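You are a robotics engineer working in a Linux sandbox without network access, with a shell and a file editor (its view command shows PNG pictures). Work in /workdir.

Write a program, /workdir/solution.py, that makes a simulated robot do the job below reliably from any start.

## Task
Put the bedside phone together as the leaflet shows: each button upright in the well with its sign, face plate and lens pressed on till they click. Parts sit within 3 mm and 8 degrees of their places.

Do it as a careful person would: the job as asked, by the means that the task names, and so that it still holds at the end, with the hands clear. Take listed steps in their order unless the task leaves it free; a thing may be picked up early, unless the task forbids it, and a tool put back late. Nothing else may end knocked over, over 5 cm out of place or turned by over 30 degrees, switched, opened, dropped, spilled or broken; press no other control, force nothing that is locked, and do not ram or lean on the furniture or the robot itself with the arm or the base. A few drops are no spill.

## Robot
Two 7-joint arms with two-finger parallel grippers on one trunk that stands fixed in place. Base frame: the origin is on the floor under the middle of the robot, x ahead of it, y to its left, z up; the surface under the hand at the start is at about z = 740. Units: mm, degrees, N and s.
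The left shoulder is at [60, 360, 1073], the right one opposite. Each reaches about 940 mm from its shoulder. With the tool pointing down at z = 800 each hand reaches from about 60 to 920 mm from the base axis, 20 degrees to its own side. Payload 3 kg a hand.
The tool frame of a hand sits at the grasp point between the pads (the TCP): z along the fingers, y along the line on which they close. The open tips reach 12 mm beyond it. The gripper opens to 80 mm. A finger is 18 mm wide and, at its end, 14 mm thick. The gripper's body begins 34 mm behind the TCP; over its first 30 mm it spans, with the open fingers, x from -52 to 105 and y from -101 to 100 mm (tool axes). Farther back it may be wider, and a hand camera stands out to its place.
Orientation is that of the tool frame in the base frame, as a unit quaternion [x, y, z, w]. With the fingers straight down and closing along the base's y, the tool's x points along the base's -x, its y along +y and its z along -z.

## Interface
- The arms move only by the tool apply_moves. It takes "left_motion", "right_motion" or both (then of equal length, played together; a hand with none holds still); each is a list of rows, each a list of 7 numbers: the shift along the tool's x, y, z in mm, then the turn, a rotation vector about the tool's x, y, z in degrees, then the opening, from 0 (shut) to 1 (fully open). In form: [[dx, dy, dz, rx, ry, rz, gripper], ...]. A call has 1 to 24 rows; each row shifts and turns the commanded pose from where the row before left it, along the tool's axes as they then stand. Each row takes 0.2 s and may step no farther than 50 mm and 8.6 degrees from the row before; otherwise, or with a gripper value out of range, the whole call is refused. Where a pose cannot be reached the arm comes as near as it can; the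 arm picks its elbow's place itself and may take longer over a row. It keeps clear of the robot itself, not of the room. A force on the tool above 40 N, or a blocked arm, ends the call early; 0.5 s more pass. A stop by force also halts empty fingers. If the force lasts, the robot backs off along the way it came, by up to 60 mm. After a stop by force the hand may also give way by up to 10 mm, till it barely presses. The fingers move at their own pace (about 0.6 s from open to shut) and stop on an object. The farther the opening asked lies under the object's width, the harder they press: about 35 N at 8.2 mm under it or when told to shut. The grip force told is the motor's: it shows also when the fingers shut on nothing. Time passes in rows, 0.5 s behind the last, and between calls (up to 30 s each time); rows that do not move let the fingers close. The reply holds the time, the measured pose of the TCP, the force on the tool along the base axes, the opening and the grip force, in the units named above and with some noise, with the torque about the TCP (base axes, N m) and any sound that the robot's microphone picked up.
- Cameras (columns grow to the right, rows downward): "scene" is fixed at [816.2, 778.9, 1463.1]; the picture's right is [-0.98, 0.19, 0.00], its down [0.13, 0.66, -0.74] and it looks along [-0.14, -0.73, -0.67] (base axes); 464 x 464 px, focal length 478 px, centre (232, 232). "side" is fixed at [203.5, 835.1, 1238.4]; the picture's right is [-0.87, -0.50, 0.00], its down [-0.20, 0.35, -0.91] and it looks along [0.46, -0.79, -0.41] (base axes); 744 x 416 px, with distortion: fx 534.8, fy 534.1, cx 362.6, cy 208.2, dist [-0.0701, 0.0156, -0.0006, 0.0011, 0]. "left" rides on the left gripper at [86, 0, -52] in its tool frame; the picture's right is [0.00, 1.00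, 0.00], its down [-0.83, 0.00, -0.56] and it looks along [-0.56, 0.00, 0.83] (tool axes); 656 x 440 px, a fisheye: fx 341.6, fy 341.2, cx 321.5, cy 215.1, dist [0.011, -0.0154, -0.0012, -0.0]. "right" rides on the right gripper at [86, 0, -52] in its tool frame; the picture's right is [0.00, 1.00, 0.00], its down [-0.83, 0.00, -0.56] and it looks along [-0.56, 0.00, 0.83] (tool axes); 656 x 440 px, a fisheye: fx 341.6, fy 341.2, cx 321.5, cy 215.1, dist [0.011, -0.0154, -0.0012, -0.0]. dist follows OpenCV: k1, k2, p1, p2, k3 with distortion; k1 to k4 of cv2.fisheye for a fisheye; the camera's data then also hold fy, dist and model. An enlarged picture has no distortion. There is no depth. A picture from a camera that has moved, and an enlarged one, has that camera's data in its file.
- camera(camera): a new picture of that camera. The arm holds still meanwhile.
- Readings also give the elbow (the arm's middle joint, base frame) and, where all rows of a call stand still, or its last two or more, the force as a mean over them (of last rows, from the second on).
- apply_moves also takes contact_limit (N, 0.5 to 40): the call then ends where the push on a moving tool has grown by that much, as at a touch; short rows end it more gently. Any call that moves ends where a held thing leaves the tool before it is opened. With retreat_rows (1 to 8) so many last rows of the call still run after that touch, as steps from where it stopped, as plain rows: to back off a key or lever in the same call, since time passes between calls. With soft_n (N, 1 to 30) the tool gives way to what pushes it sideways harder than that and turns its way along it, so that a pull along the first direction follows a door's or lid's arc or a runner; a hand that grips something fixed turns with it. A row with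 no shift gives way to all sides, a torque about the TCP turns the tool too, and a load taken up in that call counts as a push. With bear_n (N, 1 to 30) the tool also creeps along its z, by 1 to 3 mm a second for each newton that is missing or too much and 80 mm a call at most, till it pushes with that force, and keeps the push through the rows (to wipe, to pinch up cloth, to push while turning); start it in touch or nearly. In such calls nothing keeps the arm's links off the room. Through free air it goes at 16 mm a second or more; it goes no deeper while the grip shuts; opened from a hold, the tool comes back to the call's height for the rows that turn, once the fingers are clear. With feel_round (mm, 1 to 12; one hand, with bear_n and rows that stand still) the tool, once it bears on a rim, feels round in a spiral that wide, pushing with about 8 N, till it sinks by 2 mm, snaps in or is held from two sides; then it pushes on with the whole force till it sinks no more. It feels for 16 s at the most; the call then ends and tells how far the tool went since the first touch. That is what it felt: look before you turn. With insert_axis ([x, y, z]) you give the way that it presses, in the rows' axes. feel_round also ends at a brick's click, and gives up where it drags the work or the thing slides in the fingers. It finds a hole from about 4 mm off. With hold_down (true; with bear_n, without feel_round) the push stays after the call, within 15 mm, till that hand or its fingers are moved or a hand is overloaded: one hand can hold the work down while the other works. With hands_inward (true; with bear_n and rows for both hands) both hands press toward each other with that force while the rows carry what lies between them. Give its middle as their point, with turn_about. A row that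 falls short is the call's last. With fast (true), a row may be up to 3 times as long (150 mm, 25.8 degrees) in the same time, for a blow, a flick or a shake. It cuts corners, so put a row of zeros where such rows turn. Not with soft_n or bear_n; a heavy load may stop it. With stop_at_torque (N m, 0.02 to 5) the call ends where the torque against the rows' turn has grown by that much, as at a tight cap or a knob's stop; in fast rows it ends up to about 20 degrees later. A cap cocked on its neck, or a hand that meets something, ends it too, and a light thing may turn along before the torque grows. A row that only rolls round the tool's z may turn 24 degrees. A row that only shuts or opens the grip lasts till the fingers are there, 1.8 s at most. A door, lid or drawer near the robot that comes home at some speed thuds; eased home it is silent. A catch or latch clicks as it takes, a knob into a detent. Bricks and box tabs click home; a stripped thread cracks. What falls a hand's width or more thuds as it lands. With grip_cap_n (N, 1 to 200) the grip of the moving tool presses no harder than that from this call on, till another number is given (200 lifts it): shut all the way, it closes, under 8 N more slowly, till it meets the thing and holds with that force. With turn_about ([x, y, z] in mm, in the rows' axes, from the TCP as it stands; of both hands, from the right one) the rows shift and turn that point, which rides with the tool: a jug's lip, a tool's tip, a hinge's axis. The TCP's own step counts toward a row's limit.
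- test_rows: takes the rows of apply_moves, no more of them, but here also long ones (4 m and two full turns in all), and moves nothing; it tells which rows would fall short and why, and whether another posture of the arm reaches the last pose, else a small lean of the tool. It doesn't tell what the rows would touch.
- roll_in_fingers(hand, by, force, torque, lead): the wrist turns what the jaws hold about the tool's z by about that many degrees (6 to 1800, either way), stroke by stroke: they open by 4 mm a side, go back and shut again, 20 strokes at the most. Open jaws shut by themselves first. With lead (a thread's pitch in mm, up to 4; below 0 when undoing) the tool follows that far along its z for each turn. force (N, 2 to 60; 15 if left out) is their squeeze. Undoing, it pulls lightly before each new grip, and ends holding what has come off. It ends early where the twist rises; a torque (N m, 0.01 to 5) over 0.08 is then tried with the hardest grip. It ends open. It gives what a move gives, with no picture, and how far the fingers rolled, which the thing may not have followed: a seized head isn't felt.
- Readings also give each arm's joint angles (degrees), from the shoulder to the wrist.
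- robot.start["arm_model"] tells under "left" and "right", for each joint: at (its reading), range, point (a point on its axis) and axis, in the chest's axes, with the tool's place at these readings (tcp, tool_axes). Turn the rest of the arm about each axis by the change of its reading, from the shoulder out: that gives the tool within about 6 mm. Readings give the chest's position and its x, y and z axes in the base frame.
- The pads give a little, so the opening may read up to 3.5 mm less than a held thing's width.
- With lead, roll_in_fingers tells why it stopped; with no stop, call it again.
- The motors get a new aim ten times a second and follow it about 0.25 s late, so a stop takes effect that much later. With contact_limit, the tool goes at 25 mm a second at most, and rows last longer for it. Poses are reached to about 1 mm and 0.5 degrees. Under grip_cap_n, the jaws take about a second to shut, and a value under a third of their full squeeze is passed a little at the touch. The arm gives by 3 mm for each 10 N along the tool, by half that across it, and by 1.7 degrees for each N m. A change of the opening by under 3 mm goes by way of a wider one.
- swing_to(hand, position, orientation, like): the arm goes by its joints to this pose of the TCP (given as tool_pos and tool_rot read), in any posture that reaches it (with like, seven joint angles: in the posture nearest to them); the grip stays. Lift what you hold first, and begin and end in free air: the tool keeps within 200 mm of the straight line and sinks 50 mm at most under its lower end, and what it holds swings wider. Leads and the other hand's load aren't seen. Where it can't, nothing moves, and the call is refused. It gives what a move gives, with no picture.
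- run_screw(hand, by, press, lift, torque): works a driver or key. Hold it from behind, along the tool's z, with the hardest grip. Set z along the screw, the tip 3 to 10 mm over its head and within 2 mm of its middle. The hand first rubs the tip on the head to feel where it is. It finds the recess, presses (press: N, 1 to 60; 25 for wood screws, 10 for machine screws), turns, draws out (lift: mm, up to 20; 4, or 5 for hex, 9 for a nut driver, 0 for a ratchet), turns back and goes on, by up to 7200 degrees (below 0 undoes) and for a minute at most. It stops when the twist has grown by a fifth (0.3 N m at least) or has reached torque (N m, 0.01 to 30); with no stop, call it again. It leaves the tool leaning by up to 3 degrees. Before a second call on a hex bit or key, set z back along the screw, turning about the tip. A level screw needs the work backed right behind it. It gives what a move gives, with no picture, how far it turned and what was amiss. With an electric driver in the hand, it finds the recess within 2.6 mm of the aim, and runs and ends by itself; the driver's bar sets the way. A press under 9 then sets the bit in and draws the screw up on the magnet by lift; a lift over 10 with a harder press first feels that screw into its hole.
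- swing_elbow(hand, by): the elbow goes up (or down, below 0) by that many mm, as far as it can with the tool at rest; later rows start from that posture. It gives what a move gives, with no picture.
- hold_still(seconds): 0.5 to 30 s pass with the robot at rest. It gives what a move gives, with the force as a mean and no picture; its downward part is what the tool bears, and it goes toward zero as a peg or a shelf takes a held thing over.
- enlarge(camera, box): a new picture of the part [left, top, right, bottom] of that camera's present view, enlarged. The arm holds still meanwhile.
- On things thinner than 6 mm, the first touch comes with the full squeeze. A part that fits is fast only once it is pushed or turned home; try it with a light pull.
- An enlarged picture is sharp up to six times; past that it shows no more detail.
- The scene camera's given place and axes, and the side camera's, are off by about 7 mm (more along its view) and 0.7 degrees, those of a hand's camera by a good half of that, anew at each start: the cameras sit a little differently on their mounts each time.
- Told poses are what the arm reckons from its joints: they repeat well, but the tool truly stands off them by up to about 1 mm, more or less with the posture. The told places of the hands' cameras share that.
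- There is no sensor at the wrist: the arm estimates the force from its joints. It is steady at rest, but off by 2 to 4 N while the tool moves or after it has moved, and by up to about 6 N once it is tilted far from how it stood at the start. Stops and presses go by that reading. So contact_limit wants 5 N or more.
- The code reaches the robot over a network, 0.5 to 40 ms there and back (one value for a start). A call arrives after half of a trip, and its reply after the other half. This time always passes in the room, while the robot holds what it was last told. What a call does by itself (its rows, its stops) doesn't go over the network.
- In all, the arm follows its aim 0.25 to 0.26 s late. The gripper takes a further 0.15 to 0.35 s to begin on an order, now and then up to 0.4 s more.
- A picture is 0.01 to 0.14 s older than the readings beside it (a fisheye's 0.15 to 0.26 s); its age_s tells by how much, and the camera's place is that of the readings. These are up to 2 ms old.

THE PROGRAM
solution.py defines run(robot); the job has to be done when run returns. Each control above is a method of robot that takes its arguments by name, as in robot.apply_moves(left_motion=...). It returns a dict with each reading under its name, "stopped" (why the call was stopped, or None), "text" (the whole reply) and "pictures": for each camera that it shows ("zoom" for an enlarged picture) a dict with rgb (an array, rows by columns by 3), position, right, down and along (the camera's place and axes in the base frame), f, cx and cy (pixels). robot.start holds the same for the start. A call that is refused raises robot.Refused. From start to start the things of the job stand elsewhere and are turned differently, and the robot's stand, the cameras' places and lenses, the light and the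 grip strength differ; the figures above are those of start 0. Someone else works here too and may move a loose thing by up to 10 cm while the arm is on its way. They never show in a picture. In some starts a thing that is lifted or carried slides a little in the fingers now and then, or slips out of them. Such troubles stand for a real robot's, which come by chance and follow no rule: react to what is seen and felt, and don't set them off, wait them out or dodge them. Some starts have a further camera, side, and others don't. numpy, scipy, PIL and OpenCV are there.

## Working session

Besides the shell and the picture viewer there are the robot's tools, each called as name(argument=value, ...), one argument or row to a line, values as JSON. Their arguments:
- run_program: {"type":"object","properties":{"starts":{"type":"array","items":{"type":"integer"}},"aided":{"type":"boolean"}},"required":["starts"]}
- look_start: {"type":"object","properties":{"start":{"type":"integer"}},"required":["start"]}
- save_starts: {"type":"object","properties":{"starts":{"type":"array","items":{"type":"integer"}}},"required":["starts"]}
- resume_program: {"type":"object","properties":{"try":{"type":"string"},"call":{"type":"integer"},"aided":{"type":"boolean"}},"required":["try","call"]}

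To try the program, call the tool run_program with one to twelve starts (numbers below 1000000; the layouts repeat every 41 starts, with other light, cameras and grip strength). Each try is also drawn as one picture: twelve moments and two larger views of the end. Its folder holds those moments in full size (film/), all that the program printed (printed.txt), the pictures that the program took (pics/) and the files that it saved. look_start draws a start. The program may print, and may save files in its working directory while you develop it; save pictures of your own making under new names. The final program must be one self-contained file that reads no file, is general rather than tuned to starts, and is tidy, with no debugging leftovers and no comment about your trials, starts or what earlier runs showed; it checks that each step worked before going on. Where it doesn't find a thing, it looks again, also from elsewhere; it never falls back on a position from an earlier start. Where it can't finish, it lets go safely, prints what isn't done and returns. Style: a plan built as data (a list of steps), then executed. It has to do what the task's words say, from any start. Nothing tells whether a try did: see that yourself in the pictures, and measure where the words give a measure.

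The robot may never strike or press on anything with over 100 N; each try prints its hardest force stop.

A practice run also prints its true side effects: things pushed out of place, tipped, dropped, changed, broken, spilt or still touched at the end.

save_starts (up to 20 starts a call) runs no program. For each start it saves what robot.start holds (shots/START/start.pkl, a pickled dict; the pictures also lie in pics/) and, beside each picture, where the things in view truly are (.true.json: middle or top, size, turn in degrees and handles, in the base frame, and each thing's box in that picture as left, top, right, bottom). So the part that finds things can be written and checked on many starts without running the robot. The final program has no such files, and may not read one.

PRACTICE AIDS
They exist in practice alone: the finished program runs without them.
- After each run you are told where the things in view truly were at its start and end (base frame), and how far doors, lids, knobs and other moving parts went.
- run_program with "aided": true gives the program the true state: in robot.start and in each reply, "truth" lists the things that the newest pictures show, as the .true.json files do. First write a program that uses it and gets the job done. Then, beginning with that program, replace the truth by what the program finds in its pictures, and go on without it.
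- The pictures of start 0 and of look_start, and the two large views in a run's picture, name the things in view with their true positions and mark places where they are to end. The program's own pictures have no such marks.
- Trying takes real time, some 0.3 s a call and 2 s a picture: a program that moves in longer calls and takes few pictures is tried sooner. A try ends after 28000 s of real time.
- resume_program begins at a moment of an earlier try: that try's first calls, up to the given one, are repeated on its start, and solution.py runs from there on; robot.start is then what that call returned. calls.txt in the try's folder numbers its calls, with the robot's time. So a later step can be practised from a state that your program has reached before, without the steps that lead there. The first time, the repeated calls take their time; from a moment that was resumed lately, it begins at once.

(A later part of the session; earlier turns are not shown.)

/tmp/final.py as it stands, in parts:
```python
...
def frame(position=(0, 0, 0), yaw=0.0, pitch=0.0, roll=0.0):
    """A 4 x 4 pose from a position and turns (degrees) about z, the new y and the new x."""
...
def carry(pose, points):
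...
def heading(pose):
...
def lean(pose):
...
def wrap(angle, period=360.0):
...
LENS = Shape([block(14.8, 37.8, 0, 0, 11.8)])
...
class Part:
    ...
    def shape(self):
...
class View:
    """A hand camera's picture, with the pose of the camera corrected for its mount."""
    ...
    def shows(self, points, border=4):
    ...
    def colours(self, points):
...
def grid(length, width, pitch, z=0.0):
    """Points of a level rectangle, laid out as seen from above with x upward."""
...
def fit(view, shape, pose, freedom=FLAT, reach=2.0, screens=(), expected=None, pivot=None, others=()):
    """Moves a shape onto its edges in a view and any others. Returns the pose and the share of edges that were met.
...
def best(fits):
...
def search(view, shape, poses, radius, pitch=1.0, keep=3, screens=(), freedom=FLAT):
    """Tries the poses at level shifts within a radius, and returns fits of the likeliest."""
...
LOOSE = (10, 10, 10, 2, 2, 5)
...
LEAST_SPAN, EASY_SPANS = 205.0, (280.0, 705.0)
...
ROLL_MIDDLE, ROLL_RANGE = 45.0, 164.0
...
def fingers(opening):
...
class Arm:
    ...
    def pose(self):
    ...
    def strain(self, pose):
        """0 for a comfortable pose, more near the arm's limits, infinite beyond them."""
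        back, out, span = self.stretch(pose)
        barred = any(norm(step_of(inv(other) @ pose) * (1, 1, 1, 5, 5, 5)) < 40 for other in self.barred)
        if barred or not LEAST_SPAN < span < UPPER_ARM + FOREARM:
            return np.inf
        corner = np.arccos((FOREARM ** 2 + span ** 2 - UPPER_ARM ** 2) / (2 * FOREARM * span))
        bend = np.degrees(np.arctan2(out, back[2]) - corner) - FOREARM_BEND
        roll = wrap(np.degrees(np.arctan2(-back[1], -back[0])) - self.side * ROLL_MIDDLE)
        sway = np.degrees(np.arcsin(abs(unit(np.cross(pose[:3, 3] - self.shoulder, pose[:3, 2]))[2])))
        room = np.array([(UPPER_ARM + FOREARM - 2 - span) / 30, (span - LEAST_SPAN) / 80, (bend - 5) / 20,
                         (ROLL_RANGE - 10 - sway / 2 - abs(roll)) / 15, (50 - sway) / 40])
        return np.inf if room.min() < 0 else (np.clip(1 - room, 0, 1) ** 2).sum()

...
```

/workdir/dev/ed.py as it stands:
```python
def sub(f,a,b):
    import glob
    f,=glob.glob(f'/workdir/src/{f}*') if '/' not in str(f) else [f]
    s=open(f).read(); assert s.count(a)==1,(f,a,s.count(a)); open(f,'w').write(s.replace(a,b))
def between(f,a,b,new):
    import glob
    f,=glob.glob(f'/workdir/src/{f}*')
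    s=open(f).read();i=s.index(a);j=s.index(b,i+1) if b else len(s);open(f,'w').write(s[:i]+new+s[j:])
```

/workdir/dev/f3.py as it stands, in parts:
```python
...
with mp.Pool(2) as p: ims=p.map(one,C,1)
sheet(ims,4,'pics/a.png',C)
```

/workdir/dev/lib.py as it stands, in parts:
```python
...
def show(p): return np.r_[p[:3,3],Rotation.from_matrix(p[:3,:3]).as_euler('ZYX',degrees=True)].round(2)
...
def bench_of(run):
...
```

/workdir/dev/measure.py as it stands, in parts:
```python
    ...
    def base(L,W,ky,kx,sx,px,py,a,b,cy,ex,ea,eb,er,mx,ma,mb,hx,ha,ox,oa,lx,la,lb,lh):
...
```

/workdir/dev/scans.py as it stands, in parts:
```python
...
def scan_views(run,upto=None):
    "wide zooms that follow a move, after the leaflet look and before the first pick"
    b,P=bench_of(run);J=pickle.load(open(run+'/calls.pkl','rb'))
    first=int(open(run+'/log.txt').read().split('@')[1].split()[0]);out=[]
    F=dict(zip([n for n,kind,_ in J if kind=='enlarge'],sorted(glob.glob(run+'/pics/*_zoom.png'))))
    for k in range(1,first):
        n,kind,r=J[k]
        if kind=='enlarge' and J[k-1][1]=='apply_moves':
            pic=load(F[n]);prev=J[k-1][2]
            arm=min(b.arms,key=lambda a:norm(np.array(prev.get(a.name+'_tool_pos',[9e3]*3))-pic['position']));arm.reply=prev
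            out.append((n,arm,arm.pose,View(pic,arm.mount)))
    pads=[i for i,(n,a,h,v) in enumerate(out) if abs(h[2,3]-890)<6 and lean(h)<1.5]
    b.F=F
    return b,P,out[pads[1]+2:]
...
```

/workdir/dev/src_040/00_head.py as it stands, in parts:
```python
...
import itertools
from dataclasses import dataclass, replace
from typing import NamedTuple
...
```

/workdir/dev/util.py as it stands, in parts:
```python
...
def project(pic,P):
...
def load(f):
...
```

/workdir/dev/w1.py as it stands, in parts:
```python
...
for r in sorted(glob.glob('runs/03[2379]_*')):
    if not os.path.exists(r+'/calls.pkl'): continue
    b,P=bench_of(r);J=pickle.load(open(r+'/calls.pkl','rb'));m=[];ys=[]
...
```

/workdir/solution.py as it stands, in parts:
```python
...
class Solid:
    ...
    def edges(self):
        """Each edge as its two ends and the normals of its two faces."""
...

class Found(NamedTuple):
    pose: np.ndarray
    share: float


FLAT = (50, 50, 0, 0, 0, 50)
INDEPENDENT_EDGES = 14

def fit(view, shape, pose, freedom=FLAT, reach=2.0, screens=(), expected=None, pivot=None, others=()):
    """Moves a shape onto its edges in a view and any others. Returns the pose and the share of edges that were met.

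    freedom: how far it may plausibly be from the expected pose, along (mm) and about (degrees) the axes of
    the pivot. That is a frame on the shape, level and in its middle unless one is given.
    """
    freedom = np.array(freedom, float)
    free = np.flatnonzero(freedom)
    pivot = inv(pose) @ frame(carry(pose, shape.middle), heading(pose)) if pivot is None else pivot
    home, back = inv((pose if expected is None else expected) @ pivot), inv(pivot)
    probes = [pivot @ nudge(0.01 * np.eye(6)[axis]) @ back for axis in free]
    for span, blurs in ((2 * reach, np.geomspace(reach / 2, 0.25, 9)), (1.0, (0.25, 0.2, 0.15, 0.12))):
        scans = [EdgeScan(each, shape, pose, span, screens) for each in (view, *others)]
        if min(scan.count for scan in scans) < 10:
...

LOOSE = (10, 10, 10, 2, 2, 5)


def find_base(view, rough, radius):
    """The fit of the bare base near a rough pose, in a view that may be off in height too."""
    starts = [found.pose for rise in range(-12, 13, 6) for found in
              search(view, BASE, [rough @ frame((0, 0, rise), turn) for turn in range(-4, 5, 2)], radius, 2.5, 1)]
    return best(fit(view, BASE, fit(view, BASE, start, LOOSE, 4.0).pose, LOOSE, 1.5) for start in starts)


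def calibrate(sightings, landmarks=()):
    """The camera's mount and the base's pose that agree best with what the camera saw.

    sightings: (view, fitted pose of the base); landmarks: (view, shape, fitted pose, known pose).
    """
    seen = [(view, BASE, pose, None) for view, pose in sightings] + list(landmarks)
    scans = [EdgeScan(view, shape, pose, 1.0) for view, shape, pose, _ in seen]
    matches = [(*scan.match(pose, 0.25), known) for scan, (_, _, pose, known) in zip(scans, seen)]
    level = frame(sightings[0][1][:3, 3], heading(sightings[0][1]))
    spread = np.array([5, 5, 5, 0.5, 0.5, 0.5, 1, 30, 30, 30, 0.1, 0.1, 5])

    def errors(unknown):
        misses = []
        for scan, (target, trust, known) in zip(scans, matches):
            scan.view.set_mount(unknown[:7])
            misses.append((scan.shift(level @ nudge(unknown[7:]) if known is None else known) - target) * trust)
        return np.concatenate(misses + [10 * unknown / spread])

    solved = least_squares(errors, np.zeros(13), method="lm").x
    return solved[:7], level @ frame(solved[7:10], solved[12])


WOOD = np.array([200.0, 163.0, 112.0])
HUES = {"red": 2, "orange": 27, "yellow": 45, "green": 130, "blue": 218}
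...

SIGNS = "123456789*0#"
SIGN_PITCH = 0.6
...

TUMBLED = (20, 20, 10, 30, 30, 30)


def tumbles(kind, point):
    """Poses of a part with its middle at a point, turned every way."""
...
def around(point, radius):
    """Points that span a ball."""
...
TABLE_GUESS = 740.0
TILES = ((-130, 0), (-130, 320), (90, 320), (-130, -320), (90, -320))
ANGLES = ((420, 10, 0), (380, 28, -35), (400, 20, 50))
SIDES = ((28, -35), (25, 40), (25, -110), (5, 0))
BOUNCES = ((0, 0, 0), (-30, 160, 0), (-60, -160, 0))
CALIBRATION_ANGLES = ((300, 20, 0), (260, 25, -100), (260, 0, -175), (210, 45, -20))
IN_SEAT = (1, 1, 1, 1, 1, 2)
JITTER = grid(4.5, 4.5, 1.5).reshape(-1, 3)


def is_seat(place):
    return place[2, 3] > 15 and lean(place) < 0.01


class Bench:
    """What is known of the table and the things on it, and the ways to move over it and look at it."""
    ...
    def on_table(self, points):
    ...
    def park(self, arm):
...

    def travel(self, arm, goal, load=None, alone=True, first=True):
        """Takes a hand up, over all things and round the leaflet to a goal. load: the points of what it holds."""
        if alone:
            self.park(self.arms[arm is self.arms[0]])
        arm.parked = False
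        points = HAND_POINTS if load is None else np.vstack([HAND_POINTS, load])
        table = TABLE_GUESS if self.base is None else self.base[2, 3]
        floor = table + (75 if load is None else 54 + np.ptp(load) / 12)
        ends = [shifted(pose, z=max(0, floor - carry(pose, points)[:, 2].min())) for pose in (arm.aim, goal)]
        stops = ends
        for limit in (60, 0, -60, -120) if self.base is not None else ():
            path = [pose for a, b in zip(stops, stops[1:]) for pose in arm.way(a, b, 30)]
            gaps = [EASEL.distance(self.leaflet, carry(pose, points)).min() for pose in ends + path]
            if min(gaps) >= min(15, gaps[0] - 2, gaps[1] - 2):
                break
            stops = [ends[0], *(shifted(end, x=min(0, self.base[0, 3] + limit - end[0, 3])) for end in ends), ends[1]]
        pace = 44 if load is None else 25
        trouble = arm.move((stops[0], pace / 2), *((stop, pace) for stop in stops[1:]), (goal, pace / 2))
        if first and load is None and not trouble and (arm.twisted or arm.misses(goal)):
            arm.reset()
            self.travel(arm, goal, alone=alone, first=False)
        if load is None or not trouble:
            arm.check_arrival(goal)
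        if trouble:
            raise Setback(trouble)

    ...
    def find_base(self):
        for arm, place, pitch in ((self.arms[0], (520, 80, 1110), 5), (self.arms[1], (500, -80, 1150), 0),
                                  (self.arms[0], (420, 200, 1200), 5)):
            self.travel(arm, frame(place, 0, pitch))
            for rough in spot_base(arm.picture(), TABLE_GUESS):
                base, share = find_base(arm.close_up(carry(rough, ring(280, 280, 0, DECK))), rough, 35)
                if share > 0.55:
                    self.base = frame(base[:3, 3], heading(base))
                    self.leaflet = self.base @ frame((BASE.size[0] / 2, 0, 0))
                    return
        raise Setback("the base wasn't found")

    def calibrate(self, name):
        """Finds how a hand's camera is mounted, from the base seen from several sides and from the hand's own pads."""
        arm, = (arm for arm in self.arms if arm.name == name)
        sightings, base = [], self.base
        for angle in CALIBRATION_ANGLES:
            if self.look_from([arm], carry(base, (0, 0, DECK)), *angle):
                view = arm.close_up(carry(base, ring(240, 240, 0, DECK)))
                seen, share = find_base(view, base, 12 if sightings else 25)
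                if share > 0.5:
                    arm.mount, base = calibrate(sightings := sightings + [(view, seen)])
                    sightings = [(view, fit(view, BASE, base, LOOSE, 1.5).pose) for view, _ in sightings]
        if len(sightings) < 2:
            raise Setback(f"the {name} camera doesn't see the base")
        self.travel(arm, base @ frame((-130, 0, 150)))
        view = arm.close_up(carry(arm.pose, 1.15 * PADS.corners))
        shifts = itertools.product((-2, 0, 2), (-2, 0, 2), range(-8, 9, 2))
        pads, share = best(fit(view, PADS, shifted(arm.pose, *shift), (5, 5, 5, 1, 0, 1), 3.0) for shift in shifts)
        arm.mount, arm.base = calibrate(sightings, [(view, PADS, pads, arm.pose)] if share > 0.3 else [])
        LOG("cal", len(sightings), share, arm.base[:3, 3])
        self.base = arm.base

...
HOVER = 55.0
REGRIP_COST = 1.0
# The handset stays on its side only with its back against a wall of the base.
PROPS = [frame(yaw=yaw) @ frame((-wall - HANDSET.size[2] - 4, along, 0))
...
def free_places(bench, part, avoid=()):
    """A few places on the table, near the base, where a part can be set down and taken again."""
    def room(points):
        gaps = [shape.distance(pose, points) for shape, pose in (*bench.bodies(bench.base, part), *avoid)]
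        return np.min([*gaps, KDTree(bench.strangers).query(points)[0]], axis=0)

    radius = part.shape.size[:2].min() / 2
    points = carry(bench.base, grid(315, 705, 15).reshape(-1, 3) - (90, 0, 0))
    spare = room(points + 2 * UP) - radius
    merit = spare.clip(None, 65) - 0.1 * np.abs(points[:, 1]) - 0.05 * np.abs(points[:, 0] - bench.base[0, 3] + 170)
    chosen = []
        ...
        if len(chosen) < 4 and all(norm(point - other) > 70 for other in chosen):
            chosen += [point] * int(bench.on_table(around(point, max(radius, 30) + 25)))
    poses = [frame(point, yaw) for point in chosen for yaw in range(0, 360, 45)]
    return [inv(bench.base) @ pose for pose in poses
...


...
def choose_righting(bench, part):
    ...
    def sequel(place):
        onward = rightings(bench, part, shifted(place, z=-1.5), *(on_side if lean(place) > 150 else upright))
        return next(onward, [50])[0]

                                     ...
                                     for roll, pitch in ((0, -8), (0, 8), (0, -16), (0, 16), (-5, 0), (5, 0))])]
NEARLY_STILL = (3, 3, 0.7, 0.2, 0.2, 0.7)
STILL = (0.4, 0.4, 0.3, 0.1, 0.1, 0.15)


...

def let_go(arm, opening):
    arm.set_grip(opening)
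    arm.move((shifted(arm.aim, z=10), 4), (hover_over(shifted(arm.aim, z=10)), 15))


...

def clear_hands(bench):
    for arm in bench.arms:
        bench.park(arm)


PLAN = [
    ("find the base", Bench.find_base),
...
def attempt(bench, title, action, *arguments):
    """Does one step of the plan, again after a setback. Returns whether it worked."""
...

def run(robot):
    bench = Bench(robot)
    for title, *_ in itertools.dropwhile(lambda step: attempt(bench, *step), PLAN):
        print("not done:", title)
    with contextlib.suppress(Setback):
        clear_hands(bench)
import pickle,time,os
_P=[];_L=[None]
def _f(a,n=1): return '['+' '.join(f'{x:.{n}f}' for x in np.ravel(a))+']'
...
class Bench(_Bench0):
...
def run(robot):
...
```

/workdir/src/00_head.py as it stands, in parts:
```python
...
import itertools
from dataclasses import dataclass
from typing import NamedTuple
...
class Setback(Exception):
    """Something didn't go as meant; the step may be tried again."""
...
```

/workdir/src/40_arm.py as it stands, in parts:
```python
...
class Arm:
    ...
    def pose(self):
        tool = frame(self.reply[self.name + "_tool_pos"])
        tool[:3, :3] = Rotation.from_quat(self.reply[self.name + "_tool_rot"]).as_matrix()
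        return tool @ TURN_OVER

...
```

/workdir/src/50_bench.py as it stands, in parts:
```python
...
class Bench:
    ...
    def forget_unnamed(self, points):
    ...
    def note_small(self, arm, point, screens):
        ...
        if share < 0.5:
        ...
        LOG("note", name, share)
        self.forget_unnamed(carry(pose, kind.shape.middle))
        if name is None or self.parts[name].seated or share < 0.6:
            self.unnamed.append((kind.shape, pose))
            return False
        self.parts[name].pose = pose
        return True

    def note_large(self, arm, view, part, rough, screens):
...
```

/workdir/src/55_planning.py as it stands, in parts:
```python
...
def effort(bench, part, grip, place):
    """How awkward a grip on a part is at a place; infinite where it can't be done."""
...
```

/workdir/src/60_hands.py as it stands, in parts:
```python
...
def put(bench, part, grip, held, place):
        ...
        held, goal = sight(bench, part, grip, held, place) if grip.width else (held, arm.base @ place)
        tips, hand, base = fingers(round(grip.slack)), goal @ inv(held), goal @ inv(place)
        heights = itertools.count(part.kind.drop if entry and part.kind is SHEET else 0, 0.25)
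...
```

```bash
cd /workdir && cat dev/util.py | head -30; cat > /tmp/p.py <<'E'
exec(open('/workdir/dev/lib.py').read())
r='runs/041_start184'
b,P=bench_of(r);pose=P[79][4];print(show(pose))
J={n:o for n,k,o in pickle.load(open(r+'/calls.pkl','rb'))}
ims=[]
for f in sorted(glob.glob(r+'/pics/*_zoom.png')):
    n=int(f.split('/')[-1][:3])
    if 205<n<410 or n>460: continue
    pic=load(f[:-4]) if not f.endswith('x') else None
    v=View(pic)
    if not v.shows(carry(pose,LENS.corners)).all(): continue
    o=J[min(n,max(J))]
    arm=min(b.arms,key=lambda a:norm(np.array(o[a.name+'_tool_pos'])-v.eye))
    v=View(pic,arm.mount);d=norm(v.eye-pose[:3,3]);sc=v.focal[0]/d
    ft=best(search(v,LENS,[frame((*pose[:2,3],arm.base[2,3]),heading(pose))],8))
    lo=fit(v,LENS,ft.pose,LOOSE,1.5)
    u=v.project(carry(pose,LENS.middle));h=int(45*sc)
    im=cv2.getRectSubPix(v.rgb.astype(np.uint8),(2*h,2*h),tuple(map(float,u)));im=cv2.resize(im,(240,240))
    cv2.putText(im,f'{n} d{d:.0f} s{sc:.1f} {ft.share:.2f} {lo.share:.2f}',(2,14),0,.45,(255,255,255));ims.append(im)
while len(ims)%6: ims.append(ims[0]*0)
cv2.imwrite('pics/a.png',np.vstack([np.hstack(ims[i:i+6]) for i in range(0,len(ims),6)])[...,::-1])
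E
python /tmp/p.py
```

```text
import numpy as np, cv2, json, pickle
from PIL import Image
def project(pic,P):
    P=np.asarray(P,float)-np.asarray(pic['position'])
    x=P@np.asarray(pic['right']);y=P@np.asarray(pic['down']);z=P@np.asarray(pic['along'])
    fy=pic.get('fy',pic['f'])
    if pic.get('model')=='fisheye':
        r=np.hypot(x,y)+1e-9;t=np.arctan2(r,z);k=pic['dist'];t2=t*t
        s=t*(1+t2*(k[0]+t2*(k[1]+t2*(k[2]+t2*k[3]))))/r
        s=np.where(t<1.3,s,1e3)
        a,b=x*s,y*s
    else:
        z=np.maximum(z,1e-3);a,b=x/z,y/z
        if 'dist' in pic:
            k=pic['dist'];r2=a*a+b*b;s=1+r2*(k[0]+r2*(k[1]+r2*k[4]))
            a,b=a*s+2*k[2]*a*b+k[3]*(r2+2*a*a),b*s+k[2]*(r2+2*b*b)+2*k[3]*a*b
    return np.stack([pic['f']*a+pic['cx'],fy*b+pic['cy']],-1)
def ortho(pic,x0,x1,y0,y1,z,res):
    xs=np.arange(x1,x0,-res);ys=np.arange(y1,y0,-res)
    X,Y=np.meshgrid(xs,ys,indexing='ij')
    uv=project(pic,np.stack([X,Y,np.full_like(X,z,dtype=float)],-1)).astype(np.float32)
    return cv2.remap(pic['rgb'],uv[...,0],uv[...,1],cv2.INTER_CUBIC)
def load(f):
    f=f.replace('.png','').replace('.json','')
    d=json.load(open(f+'.json'));d['rgb']=np.array(Image.open(f+'.png').convert('RGB'))
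    for k in ('position','right','down','along'): d[k]=np.array(d[k])
    return d
def sheet(ims,n,out,labels=None):
    h=max(i.shape[0] for i in ims);w=max(i.shape[1] for i in ims)
    W=np.zeros((h*((len(ims)+n-1)//n),w*n,3),np.uint8)
[251.91 -70.99 741.12  71.87   0.     0.  ]Traceback (most recent call last):
  File "/tmp/p.py", line 13, in <module>
    arm=min(b.arms,key=lambda a:norm(np.array(o[a.name+'_tool_pos'])-v.eye))
  File "/tmp/p.py", line 13, in <lambda>
    arm=min(b.arms,key=lambda a:norm(np.array(o[a.name+'_tool_pos'])-v.eye))
                                              ~^^^^^^^^^^^^^^^^^^^^
KeyError: 'left_tool_pos'
```

```bash
cd /workdir && sed -i "s/o=J\[min(n,max(J))\]/o=J[max(k for k in J if k<=n and 'left_tool_pos' in J[k])]/" /tmp/p.py && python /tmp/p.py
```

```text
[251.91 -70.99 741.12  71.87   0.     0.  ]
```

View /workdir/pics/a.png

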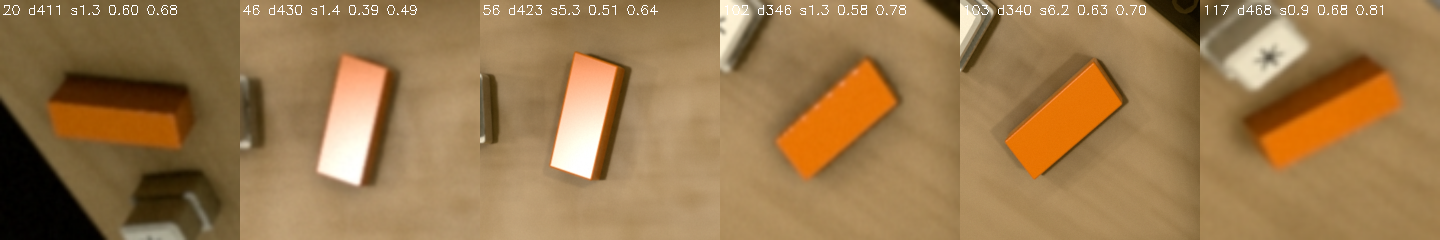

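```bash
cd /workdir && cat > /tmp/p.py <<'E'
import re,glob,numpy as np
rows=[]
for f in sorted(glob.glob('runs/03[2-7]_*/log.txt')+glob.glob('runs/04*_*/log.txt')):
    m=[]
    for l in open(f):
        if 'STAGE' in l: continue
        for n,s,v in re.findall(r'seat#(\d+) ([\d.]+)\[([^\]]*)\]',l):
            v=np.array(v.split(),float)
            if float(s)>.45: m.append((round(np.linalg.norm(v[:3]),1),l.split(' @')[0],n,s))
    if m: rows.append((max(m),f[5:-8]))
rows.sort(reverse=True);print(len(rows))
for r in rows[:22]: print(float(r[0][0]),*r[0][1:],r[1])
E
python /tmp/p.py
```

```text
60
2.6 face plate 78 0.61 041_start148
2.6 face plate 78 0.61 036_start101
2.5 handset 97 0.63 041_start151
2.5 face plate 79 0.60 041_start147
2.5 0 73 0.86 041_start153
2.4 face plate 87 0.58 033_start37
2.4 face plate 85 0.65 037_start131
2.4 face plate 82 0.56 040_start139
2.4 0 61 0.79 040_start142
2.3 lens 92 0.58 032_start30
2.3 handset 98 0.89 041_start155
2.3 handset 97 0.67 040_start145
2.3 face plate 86 0.64 033_start34
2.3 0 76 0.86 040_start150
2.3 0 65 0.71 037_start132
2.3 0 62 0.77 032_start31
2.2 face plate 81 0.68 037_start134
2.2 face plate 79 0.62 040_start135
2.2 0 68 0.71 041_start157
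2.1 plunger 90 0.81 041_start184
2.1 face plate 80 0.64 032_start29
2.1 face plate 79 0.65 036_start103
```

```bash
cd /workdir && cat > /tmp/e.py <<'E'
exec(open('/workdir/dev/ed.py').read())
sub('40','''(span - LEAST_SPAN) / 80, (bend - 5) / 20,
                         (ROLL_RANGE''','''(span - LEAST_SPAN) / 80, (span - LEAST_SPAN) / 25,
                         (bend - 5) / 20, (ROLL_RANGE''')
sub('50','''        self.forget_unnamed(carry(pose, kind.shape.middle))
        if name is None or self.parts[name].seated or share < 0.6:
            self.unnamed.append((kind.shape, pose))
            return False
        self.parts[name].pose = pose
        return True
''','''        part = self.parts.get(name)
        seen_before = any(shape is kind.shape and norm((pose - other)[:2, 3]) < 5 for shape, other in self.unnamed)
        self.forget_unnamed(carry(pose, kind.shape.middle))
        if part and not part.seated and (share >= 0.6 or seen_before and part.pose is None and not part.trail):
            part.pose = pose
            return True
        self.unnamed.append((kind.shape, pose))
        return False
''')
sub('60','''        tips, hand, base = fingers(round(grip.slack))''','''        if lean(grip.hand @ held) > 6 and np.isinf(effort(bench, part, replace(grip, hand=inv(held)), place)):
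            raise Setback("it has swung too far in the fingers")
        tips, hand, base = fingers(round(grip.slack))''')
sub('00','import dataclass','import dataclass, replace')
E
python /tmp/e.py; dev/mk; python dev/fin.py; grep -oh 'held#[0-9]* [0-9.]*\[[^]]*\]' runs/03[2-7]_*/log.txt runs/04*_*/log.txt | tr '[]' '  ' | awk '{if ($6*$6+$7*$7>25) print}'
```

```text
1882 lines
held#87 0.57 1.9 -0.1 -0.9 0.1 -19.9 0.0 
```

```bash
cd /workdir && ls runs/041_start146; cat > /tmp/p.py <<'E'
exec(open('/workdir/dev/lib.py').read())
Y={'040_start135':(19,-114),'040_start136':(-1,6),'040_start137':(63,-154),'040_start139':(-126,-111),'040_start140':(178,134),'040_start141':(-30,48),'040_start142':(-177,-97),'040_start144':(113,121),'040_start145':(20,68),
'041_start146':(-165,63),'041_start147':(-154,-170),'041_start148':(80,-67),'041_start149':(-138,28),'041_start151':(82,4),'041_start152':(-29,-40),'041_start154':(-18,-59),'041_start155':(117,17),'041_start156':(-145,117)}
F={'*':[],'#':[]};C={'*':[],'#':[]}
for r,ys in Y.items():
    P=pickle.load(open(f'runs/{r}/log.pkl','rb'))[0]
    for s,y in zip('*#',ys):
        e=next(e for e in P if e[0]=='pick' and e[1]==s);v=View(e[2],e[3]);pose=e[4]
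        if abs(wrap(heading(pose)-(y+90)))>90: pose=pose@frame(yaw=180)
        g=grid(15,18,.06,22.1);f=v.colours(carry(pose,g)).mean(-1);f/=np.percentile(f,70);F[s].append(f)
        w=np.clip(.75-f,0,1)*(np.abs(g[...,0])<6)*(np.abs(g[...,1])<7);C[s].append((g[...,:2]*w[...,None]).sum((0,1))/w.sum())
ims=[]
for s in F:
    m=np.mean(F[s],0);ims+=[m*200,m[::-1,::-1]*200,128+300*(m-m[::-1,::-1])];print(s,np.mean(C[s],0),np.std(C[s],0))
cv2.imwrite('pics/a.png',np.vstack([np.hstack(ims[:3]),np.hstack(ims[3:])]).clip(0,255))
E
python /tmp/p.py
```

```text
calls.pkl
calls.txt
film
film.png
log.pkl
log.txt
pics
printed.txt
solution.py
strangers.npy
* [0.06 0.01] [0.21 0.09]
# [ 0.21 -0.02] [0.22 0.45][ WARN:0@3.441] global loadsave.cpp:1063 imwrite_ Unsupported depth image for selected encoder is fallbacked to CV_8U.
```

View /workdir/pics/a.png

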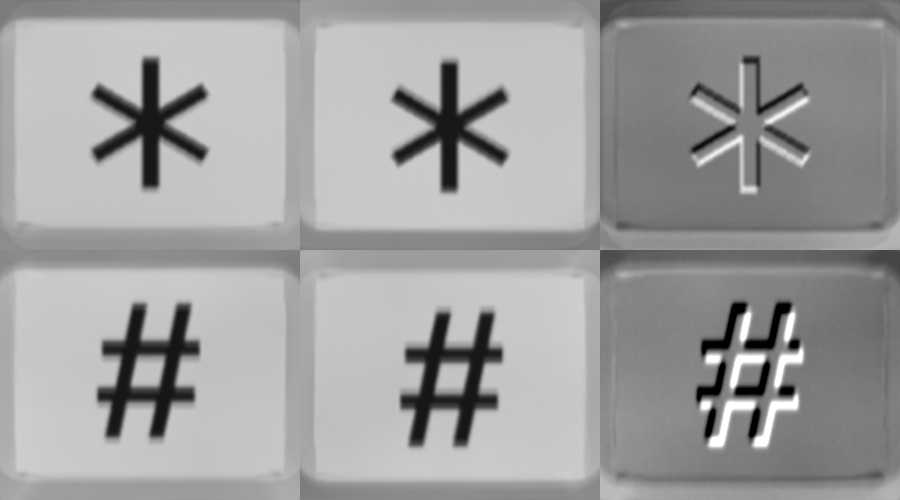

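```bash
cd /workdir && cat > /tmp/e.py <<'E'
exec(open('/workdir/dev/ed.py').read())
sub('30','''class Found(NamedTuple):
    pose''','''class Found(NamedTuple):
    """A fitted pose and the share of the shape's edges that the pictures show there."""

    pose''')
sub('30','''FLAT = (50, 50, 0, 0, 0, 50)
''','''# Freedoms of a fit: how far a pose may be off along (mm) and about (degrees) x, y and z.
FLAT = (50, 50, 0, 0, 0, 50)
LOOSE = (10, 10, 10, 2, 2, 5)
TUMBLED = (20, 20, 10, 30, 30, 30)
IN_SEAT = (1, 1, 1, 1, 1, 2)
NEARLY_STILL = (3, 3, 0.7, 0.2, 0.2, 0.7)
STILL = (0.4, 0.4, 0.3, 0.1, 0.1, 0.15)
''')
sub('30','''"""Moves a shape onto its edges in a view and any others. Returns the pose and the share of edges that were met.

    freedom: how far it may plausibly be from the expected pose, along (mm) and about (degrees) the axes of
    the pivot. That is a frame on the shape, level and in its middle unless one is given.
''','''"""Moves a shape onto its edges in a view and any others.

    The freedom counts from the expected pose, in the axes of the pivot. That is a frame on the shape,
    level and in its middle unless one is given. Screens are (shape, pose, margin) of what may hide edges.
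''')
sub('35','''LOOSE = (10, 10, 10, 2, 2, 5)


''','')
sub('38','''TUMBLED = (20, 20, 10, 30, 30, 30)


''','''# ---------------------------------------------------------------- finding fallen parts

''')
sub('50','''IN_SEAT = (1, 1, 1, 1, 1, 2)
''','')
sub('60','''NEARLY_STILL = (3, 3, 0.7, 0.2, 0.2, 0.7)
STILL = (0.4, 0.4, 0.3, 0.1, 0.1, 0.15)
''','')
sub('35','def find_base(view','def fit_base(view')
sub('35','def calibrate(sightings','def solve_mount(sightings')
sub('50','base, share = find_base(','base, share = fit_base(')
sub('50','seen, share = find_base(','seen, share = fit_base(')
sub('50','''                    arm.mount, base = calibrate(sightings := sightings + [(view, seen)])
''','''                    sightings.append((view, seen))
                    arm.mount, base = solve_mount(sightings)
''')
sub('50','arm.mount, arm.base = calibrate(','arm.mount, arm.base = solve_mount(')
sub('37','WOOD = np','''# ---------------------------------------------------------------- spotting parts

WOOD = np''')
sub('38','SIGNS = "1','''# ---------------------------------------------------------------- telling parts apart

# The signs on the keys, drawn in dots of SIGN_PITCH mm.
SIGNS = "1''')
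sub('55','''            chosen += [point] * int(bench.on_table(around(point, max(radius, 30) + 25)))
''','''            if bench.on_table(around(point, max(radius, 30) + 25)):
                chosen.append(point)
''')
sub('55','''REGRIP_COST = 1.0
''','''REGRIP_COST, DEAD_END_COST = 1.0, 50.0
''')
sub('55','return next(onward, [50])[0]','return next((cost for cost, _, _ in onward), DEAD_END_COST)')
sub('50','''def is_seat(place):
''','''def is_seat(place):
    """Whether a place is a seat on the base, not one on the table."""
''')
sub('50','''TILES = ((-130, 0), (-130, 320), (90, 320), (-130, -320), (90, -320))
ANGLES = ((420, 10, 0), (380, 28, -35), (400, 20, 50))
SIDES = ((28, -35), (25, 40), (25, -110), (5, 0))
BOUNCES = ((0, 0, 0), (-30, 160, 0), (-60, -160, 0))
''','''TILES = ((-130, 0), (-130, 320), (90, 320), (-130, -320), (90, -320))  # where to look, from the base
BOUNCES = ((0, 0, 0), (-30, 160, 0), (-60, -160, 0))                   # where to look, from where a part was lost
ANGLES = ((420, 10, 0), (380, 28, -35), (400, 20, 50))
SIDES = ((28, -35), (25, 40), (25, -110), (5, 0))
''')
sub('60','''def let_go(arm, opening):
''','''def let_go(arm, opening):
    """Opens the fingers and lifts them clear."""
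''')
sub('90','''PLAN = [''','''# Each step: its title, its action and that action's arguments.
PLAN = [''')
between('90','def run(robot)',None,'''def run(robot):
    bench, steps = Bench(robot), list(PLAN)
    while steps and attempt(bench, *steps[0]):
        steps.pop(0)
    attempt(bench, "move the hands clear", clear_hands)
    for title, *_ in steps:
        print("not done:", title)
''')
sub('90','''def clear_hands(bench):
    for arm in bench.arms:
        bench.park(arm)


''','')
sub('90','attempt(bench, "move the hands clear", clear_hands)','attempt(bench, "move the hands clear", Bench.clear_hands)')
sub('50','''    def travel(self''','''    def clear_hands(self):
        for arm in self.arms:
            self.park(arm)

    def travel(self''')
E
python /tmp/e.py; python dev/fin.py solution.py; grep -n '#' solution.py | grep -v '\.\.\.' | cut -c1-150; tail -50 solution.py; python -c "
import solution" ; python -m pycodestyle --max-line-length=120 solution.py 2>&1 | head
```

```text
1893 lines
29:# A picture that shows too little to compute with is a setback too.
33:# ---------------------------------------------------------------- geometry
191:# ---------------------------------------------------------------- the kit
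192:# Every part has its origin in the middle of its underside, x toward the top of the phone and z up.
196:KEY_ROWS = {58: ("red", "green", "blue"), -2: "123", -26: "456", -50: "789", -74: "*0#"}
197:# The outer wells of a row are filled first, while the fingers still have room beside them.
217:# Other tall things may stand in line with the leaflet, and a wall right behind it.
226:    period: float    # the turn (degrees) after which the shape looks the same
227:    handle: tuple    # the middle of the top of what the fingers take
228:    depth: float     # how far the fingertips reach down from there
229:    widths: dict     # its width between the fingers, by the hand's yaw to it
230:    entry: float     # how far above its seat it begins to go in
231:    drop: float = 0  # how far above its seat it may be let go
232:    nip: float = 0   # a lesser depth, for seats beside which the fingers have no room
233:    side: int = 90   # how far it leans when it lies on its side
246:# A handset that has rolled over is taken by the flat ends of its earpiece or its mouthpiece.
257:    seat: tuple                # its place on the base
258:    period: float              # the turn (degrees) after which it is right again
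260:    pose: np.ndarray = None    # where it was last seen
261:    trail: list = None         # if it is lost: the poses that it last had
299:# ---------------------------------------------------------------- pictures
404:# Freedoms of a fit: how far a pose may be off along (mm) and about (degrees) x, y and z.
449:# ---------------------------------------------------------------- finding things
538:# ---------------------------------------------------------------- spotting parts
542:ONE_PART = 48.0  # a longer patch on the table is more than one small part
650:# ---------------------------------------------------------------- telling parts apart
652:# The signs on the keys, drawn in dots of SIGN_PITCH mm.
653:SIGNS = "123456789*0#"
697:SIGN_INK = np.array([[".+#".index(dot) for dot in word] for word in SIGN_ART.split()],
751:# ---------------------------------------------------------------- finding fallen parts
832:# ---------------------------------------------------------------- the arms
833:# A hand's pose is its tool frame turned over: z points up the fingers, x away from the camera.
1024:# ---------------------------------------------------------------- the bench
1025:# A place is a part's pose in the frame of the phone's base. Each arm keeps its own pose of the base,
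1026:# as its camera sees it. An angle of view is a distance, a slant from upright and a yaw.
1029:TILES = ((-130, 0), (-130, 320), (90, 320), (-130, -320), (90, -320))  # where to look, from the base
1030:BOUNCES = ((0, 0, 0), (-30, 160, 0), (-60, -160, 0))                   # where to look, from where a part was lost
1096:    # ---- moving
1145:    # ---- getting to know the base and the cameras
1212:    # ---- finding the parts
1381:# ---------------------------------------------------------------- choosing grips
1389:# The handset stays on its side only with its back against a wall of the base.
1399:    hand: np.ndarray     # the hand's pose in the part's frame
1400:    gape: float          # the opening with which the fingers come
1401:    width: float = None  # the opening at which they hold; None for a rough grip
1591:# ---------------------------------------------------------------- handling parts
1593:# How a part may sit in the fingers (as gripped, sunk or swung): its freedom, the doubt in that, and slides to try.
1847:# ---------------------------------------------------------------- the plan
1849:# Each step: its title, its action and that action's arguments.
        let_go(arm, grip.width + 5)
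    bench.check_base()


# ---------------------------------------------------------------- the plan

# Each step: its title, its action and that action's arguments.
PLAN = [
    ("find the base", Bench.find_base),
    ("calibrate the left camera", Bench.calibrate, "left"),
    ("calibrate the right camera", Bench.calibrate, "right"),
    ("find the leaflet", Bench.find_leaflet),
    ("find the parts", Bench.survey),
    ("note what else is on the table", Bench.note_strangers),
    ("bring the base within reach", draw_base_near),
    *((f"put button {sign} in its well", seat_part, sign) for sign in WELLS),
    ("check the buttons", confirm, *WELLS),
    ("lay the face plate on", seat_part, "face plate"),
    ("press the face plate till it clicks", press_home, "face plate"),
    ("set the lens on", seat_part, "lens"),
    ("press the lens till it clicks", press_home, "lens"),
    ("put the sounder in", seat_part, "sounder"),
    ("put the plunger in", seat_part, "plunger"),
    ("check the sounder and the plunger", confirm, "sounder", "plunger"),
    ("lay the handset in its cradle", seat_part, "handset"),
    ("check the finished phone", confirm, "face plate", "lens", "handset"),
]
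ATTEMPTS = 6


def attempt(bench, title, action, *arguments):
    """Does one step of the plan, again after a setback. Returns whether it worked."""
    for count in range(ATTEMPTS):
        try:
            if count and all(arm.base is not None for arm in bench.arms):
                bench.check_base()
            action(bench, *arguments)
            return True
        except TROUBLES as setback:
            print(f"{title}: {setback}")
    return False


def run(robot):
    bench, steps = Bench(robot), list(PLAN)
    while steps and attempt(bench, *steps[0]):
        steps.pop(0)
    attempt(bench, "move the hands clear", Bench.clear_hands)
    for title, *_ in steps:
        print("not done:", title)
python3.13: No module named pycodestyle
```

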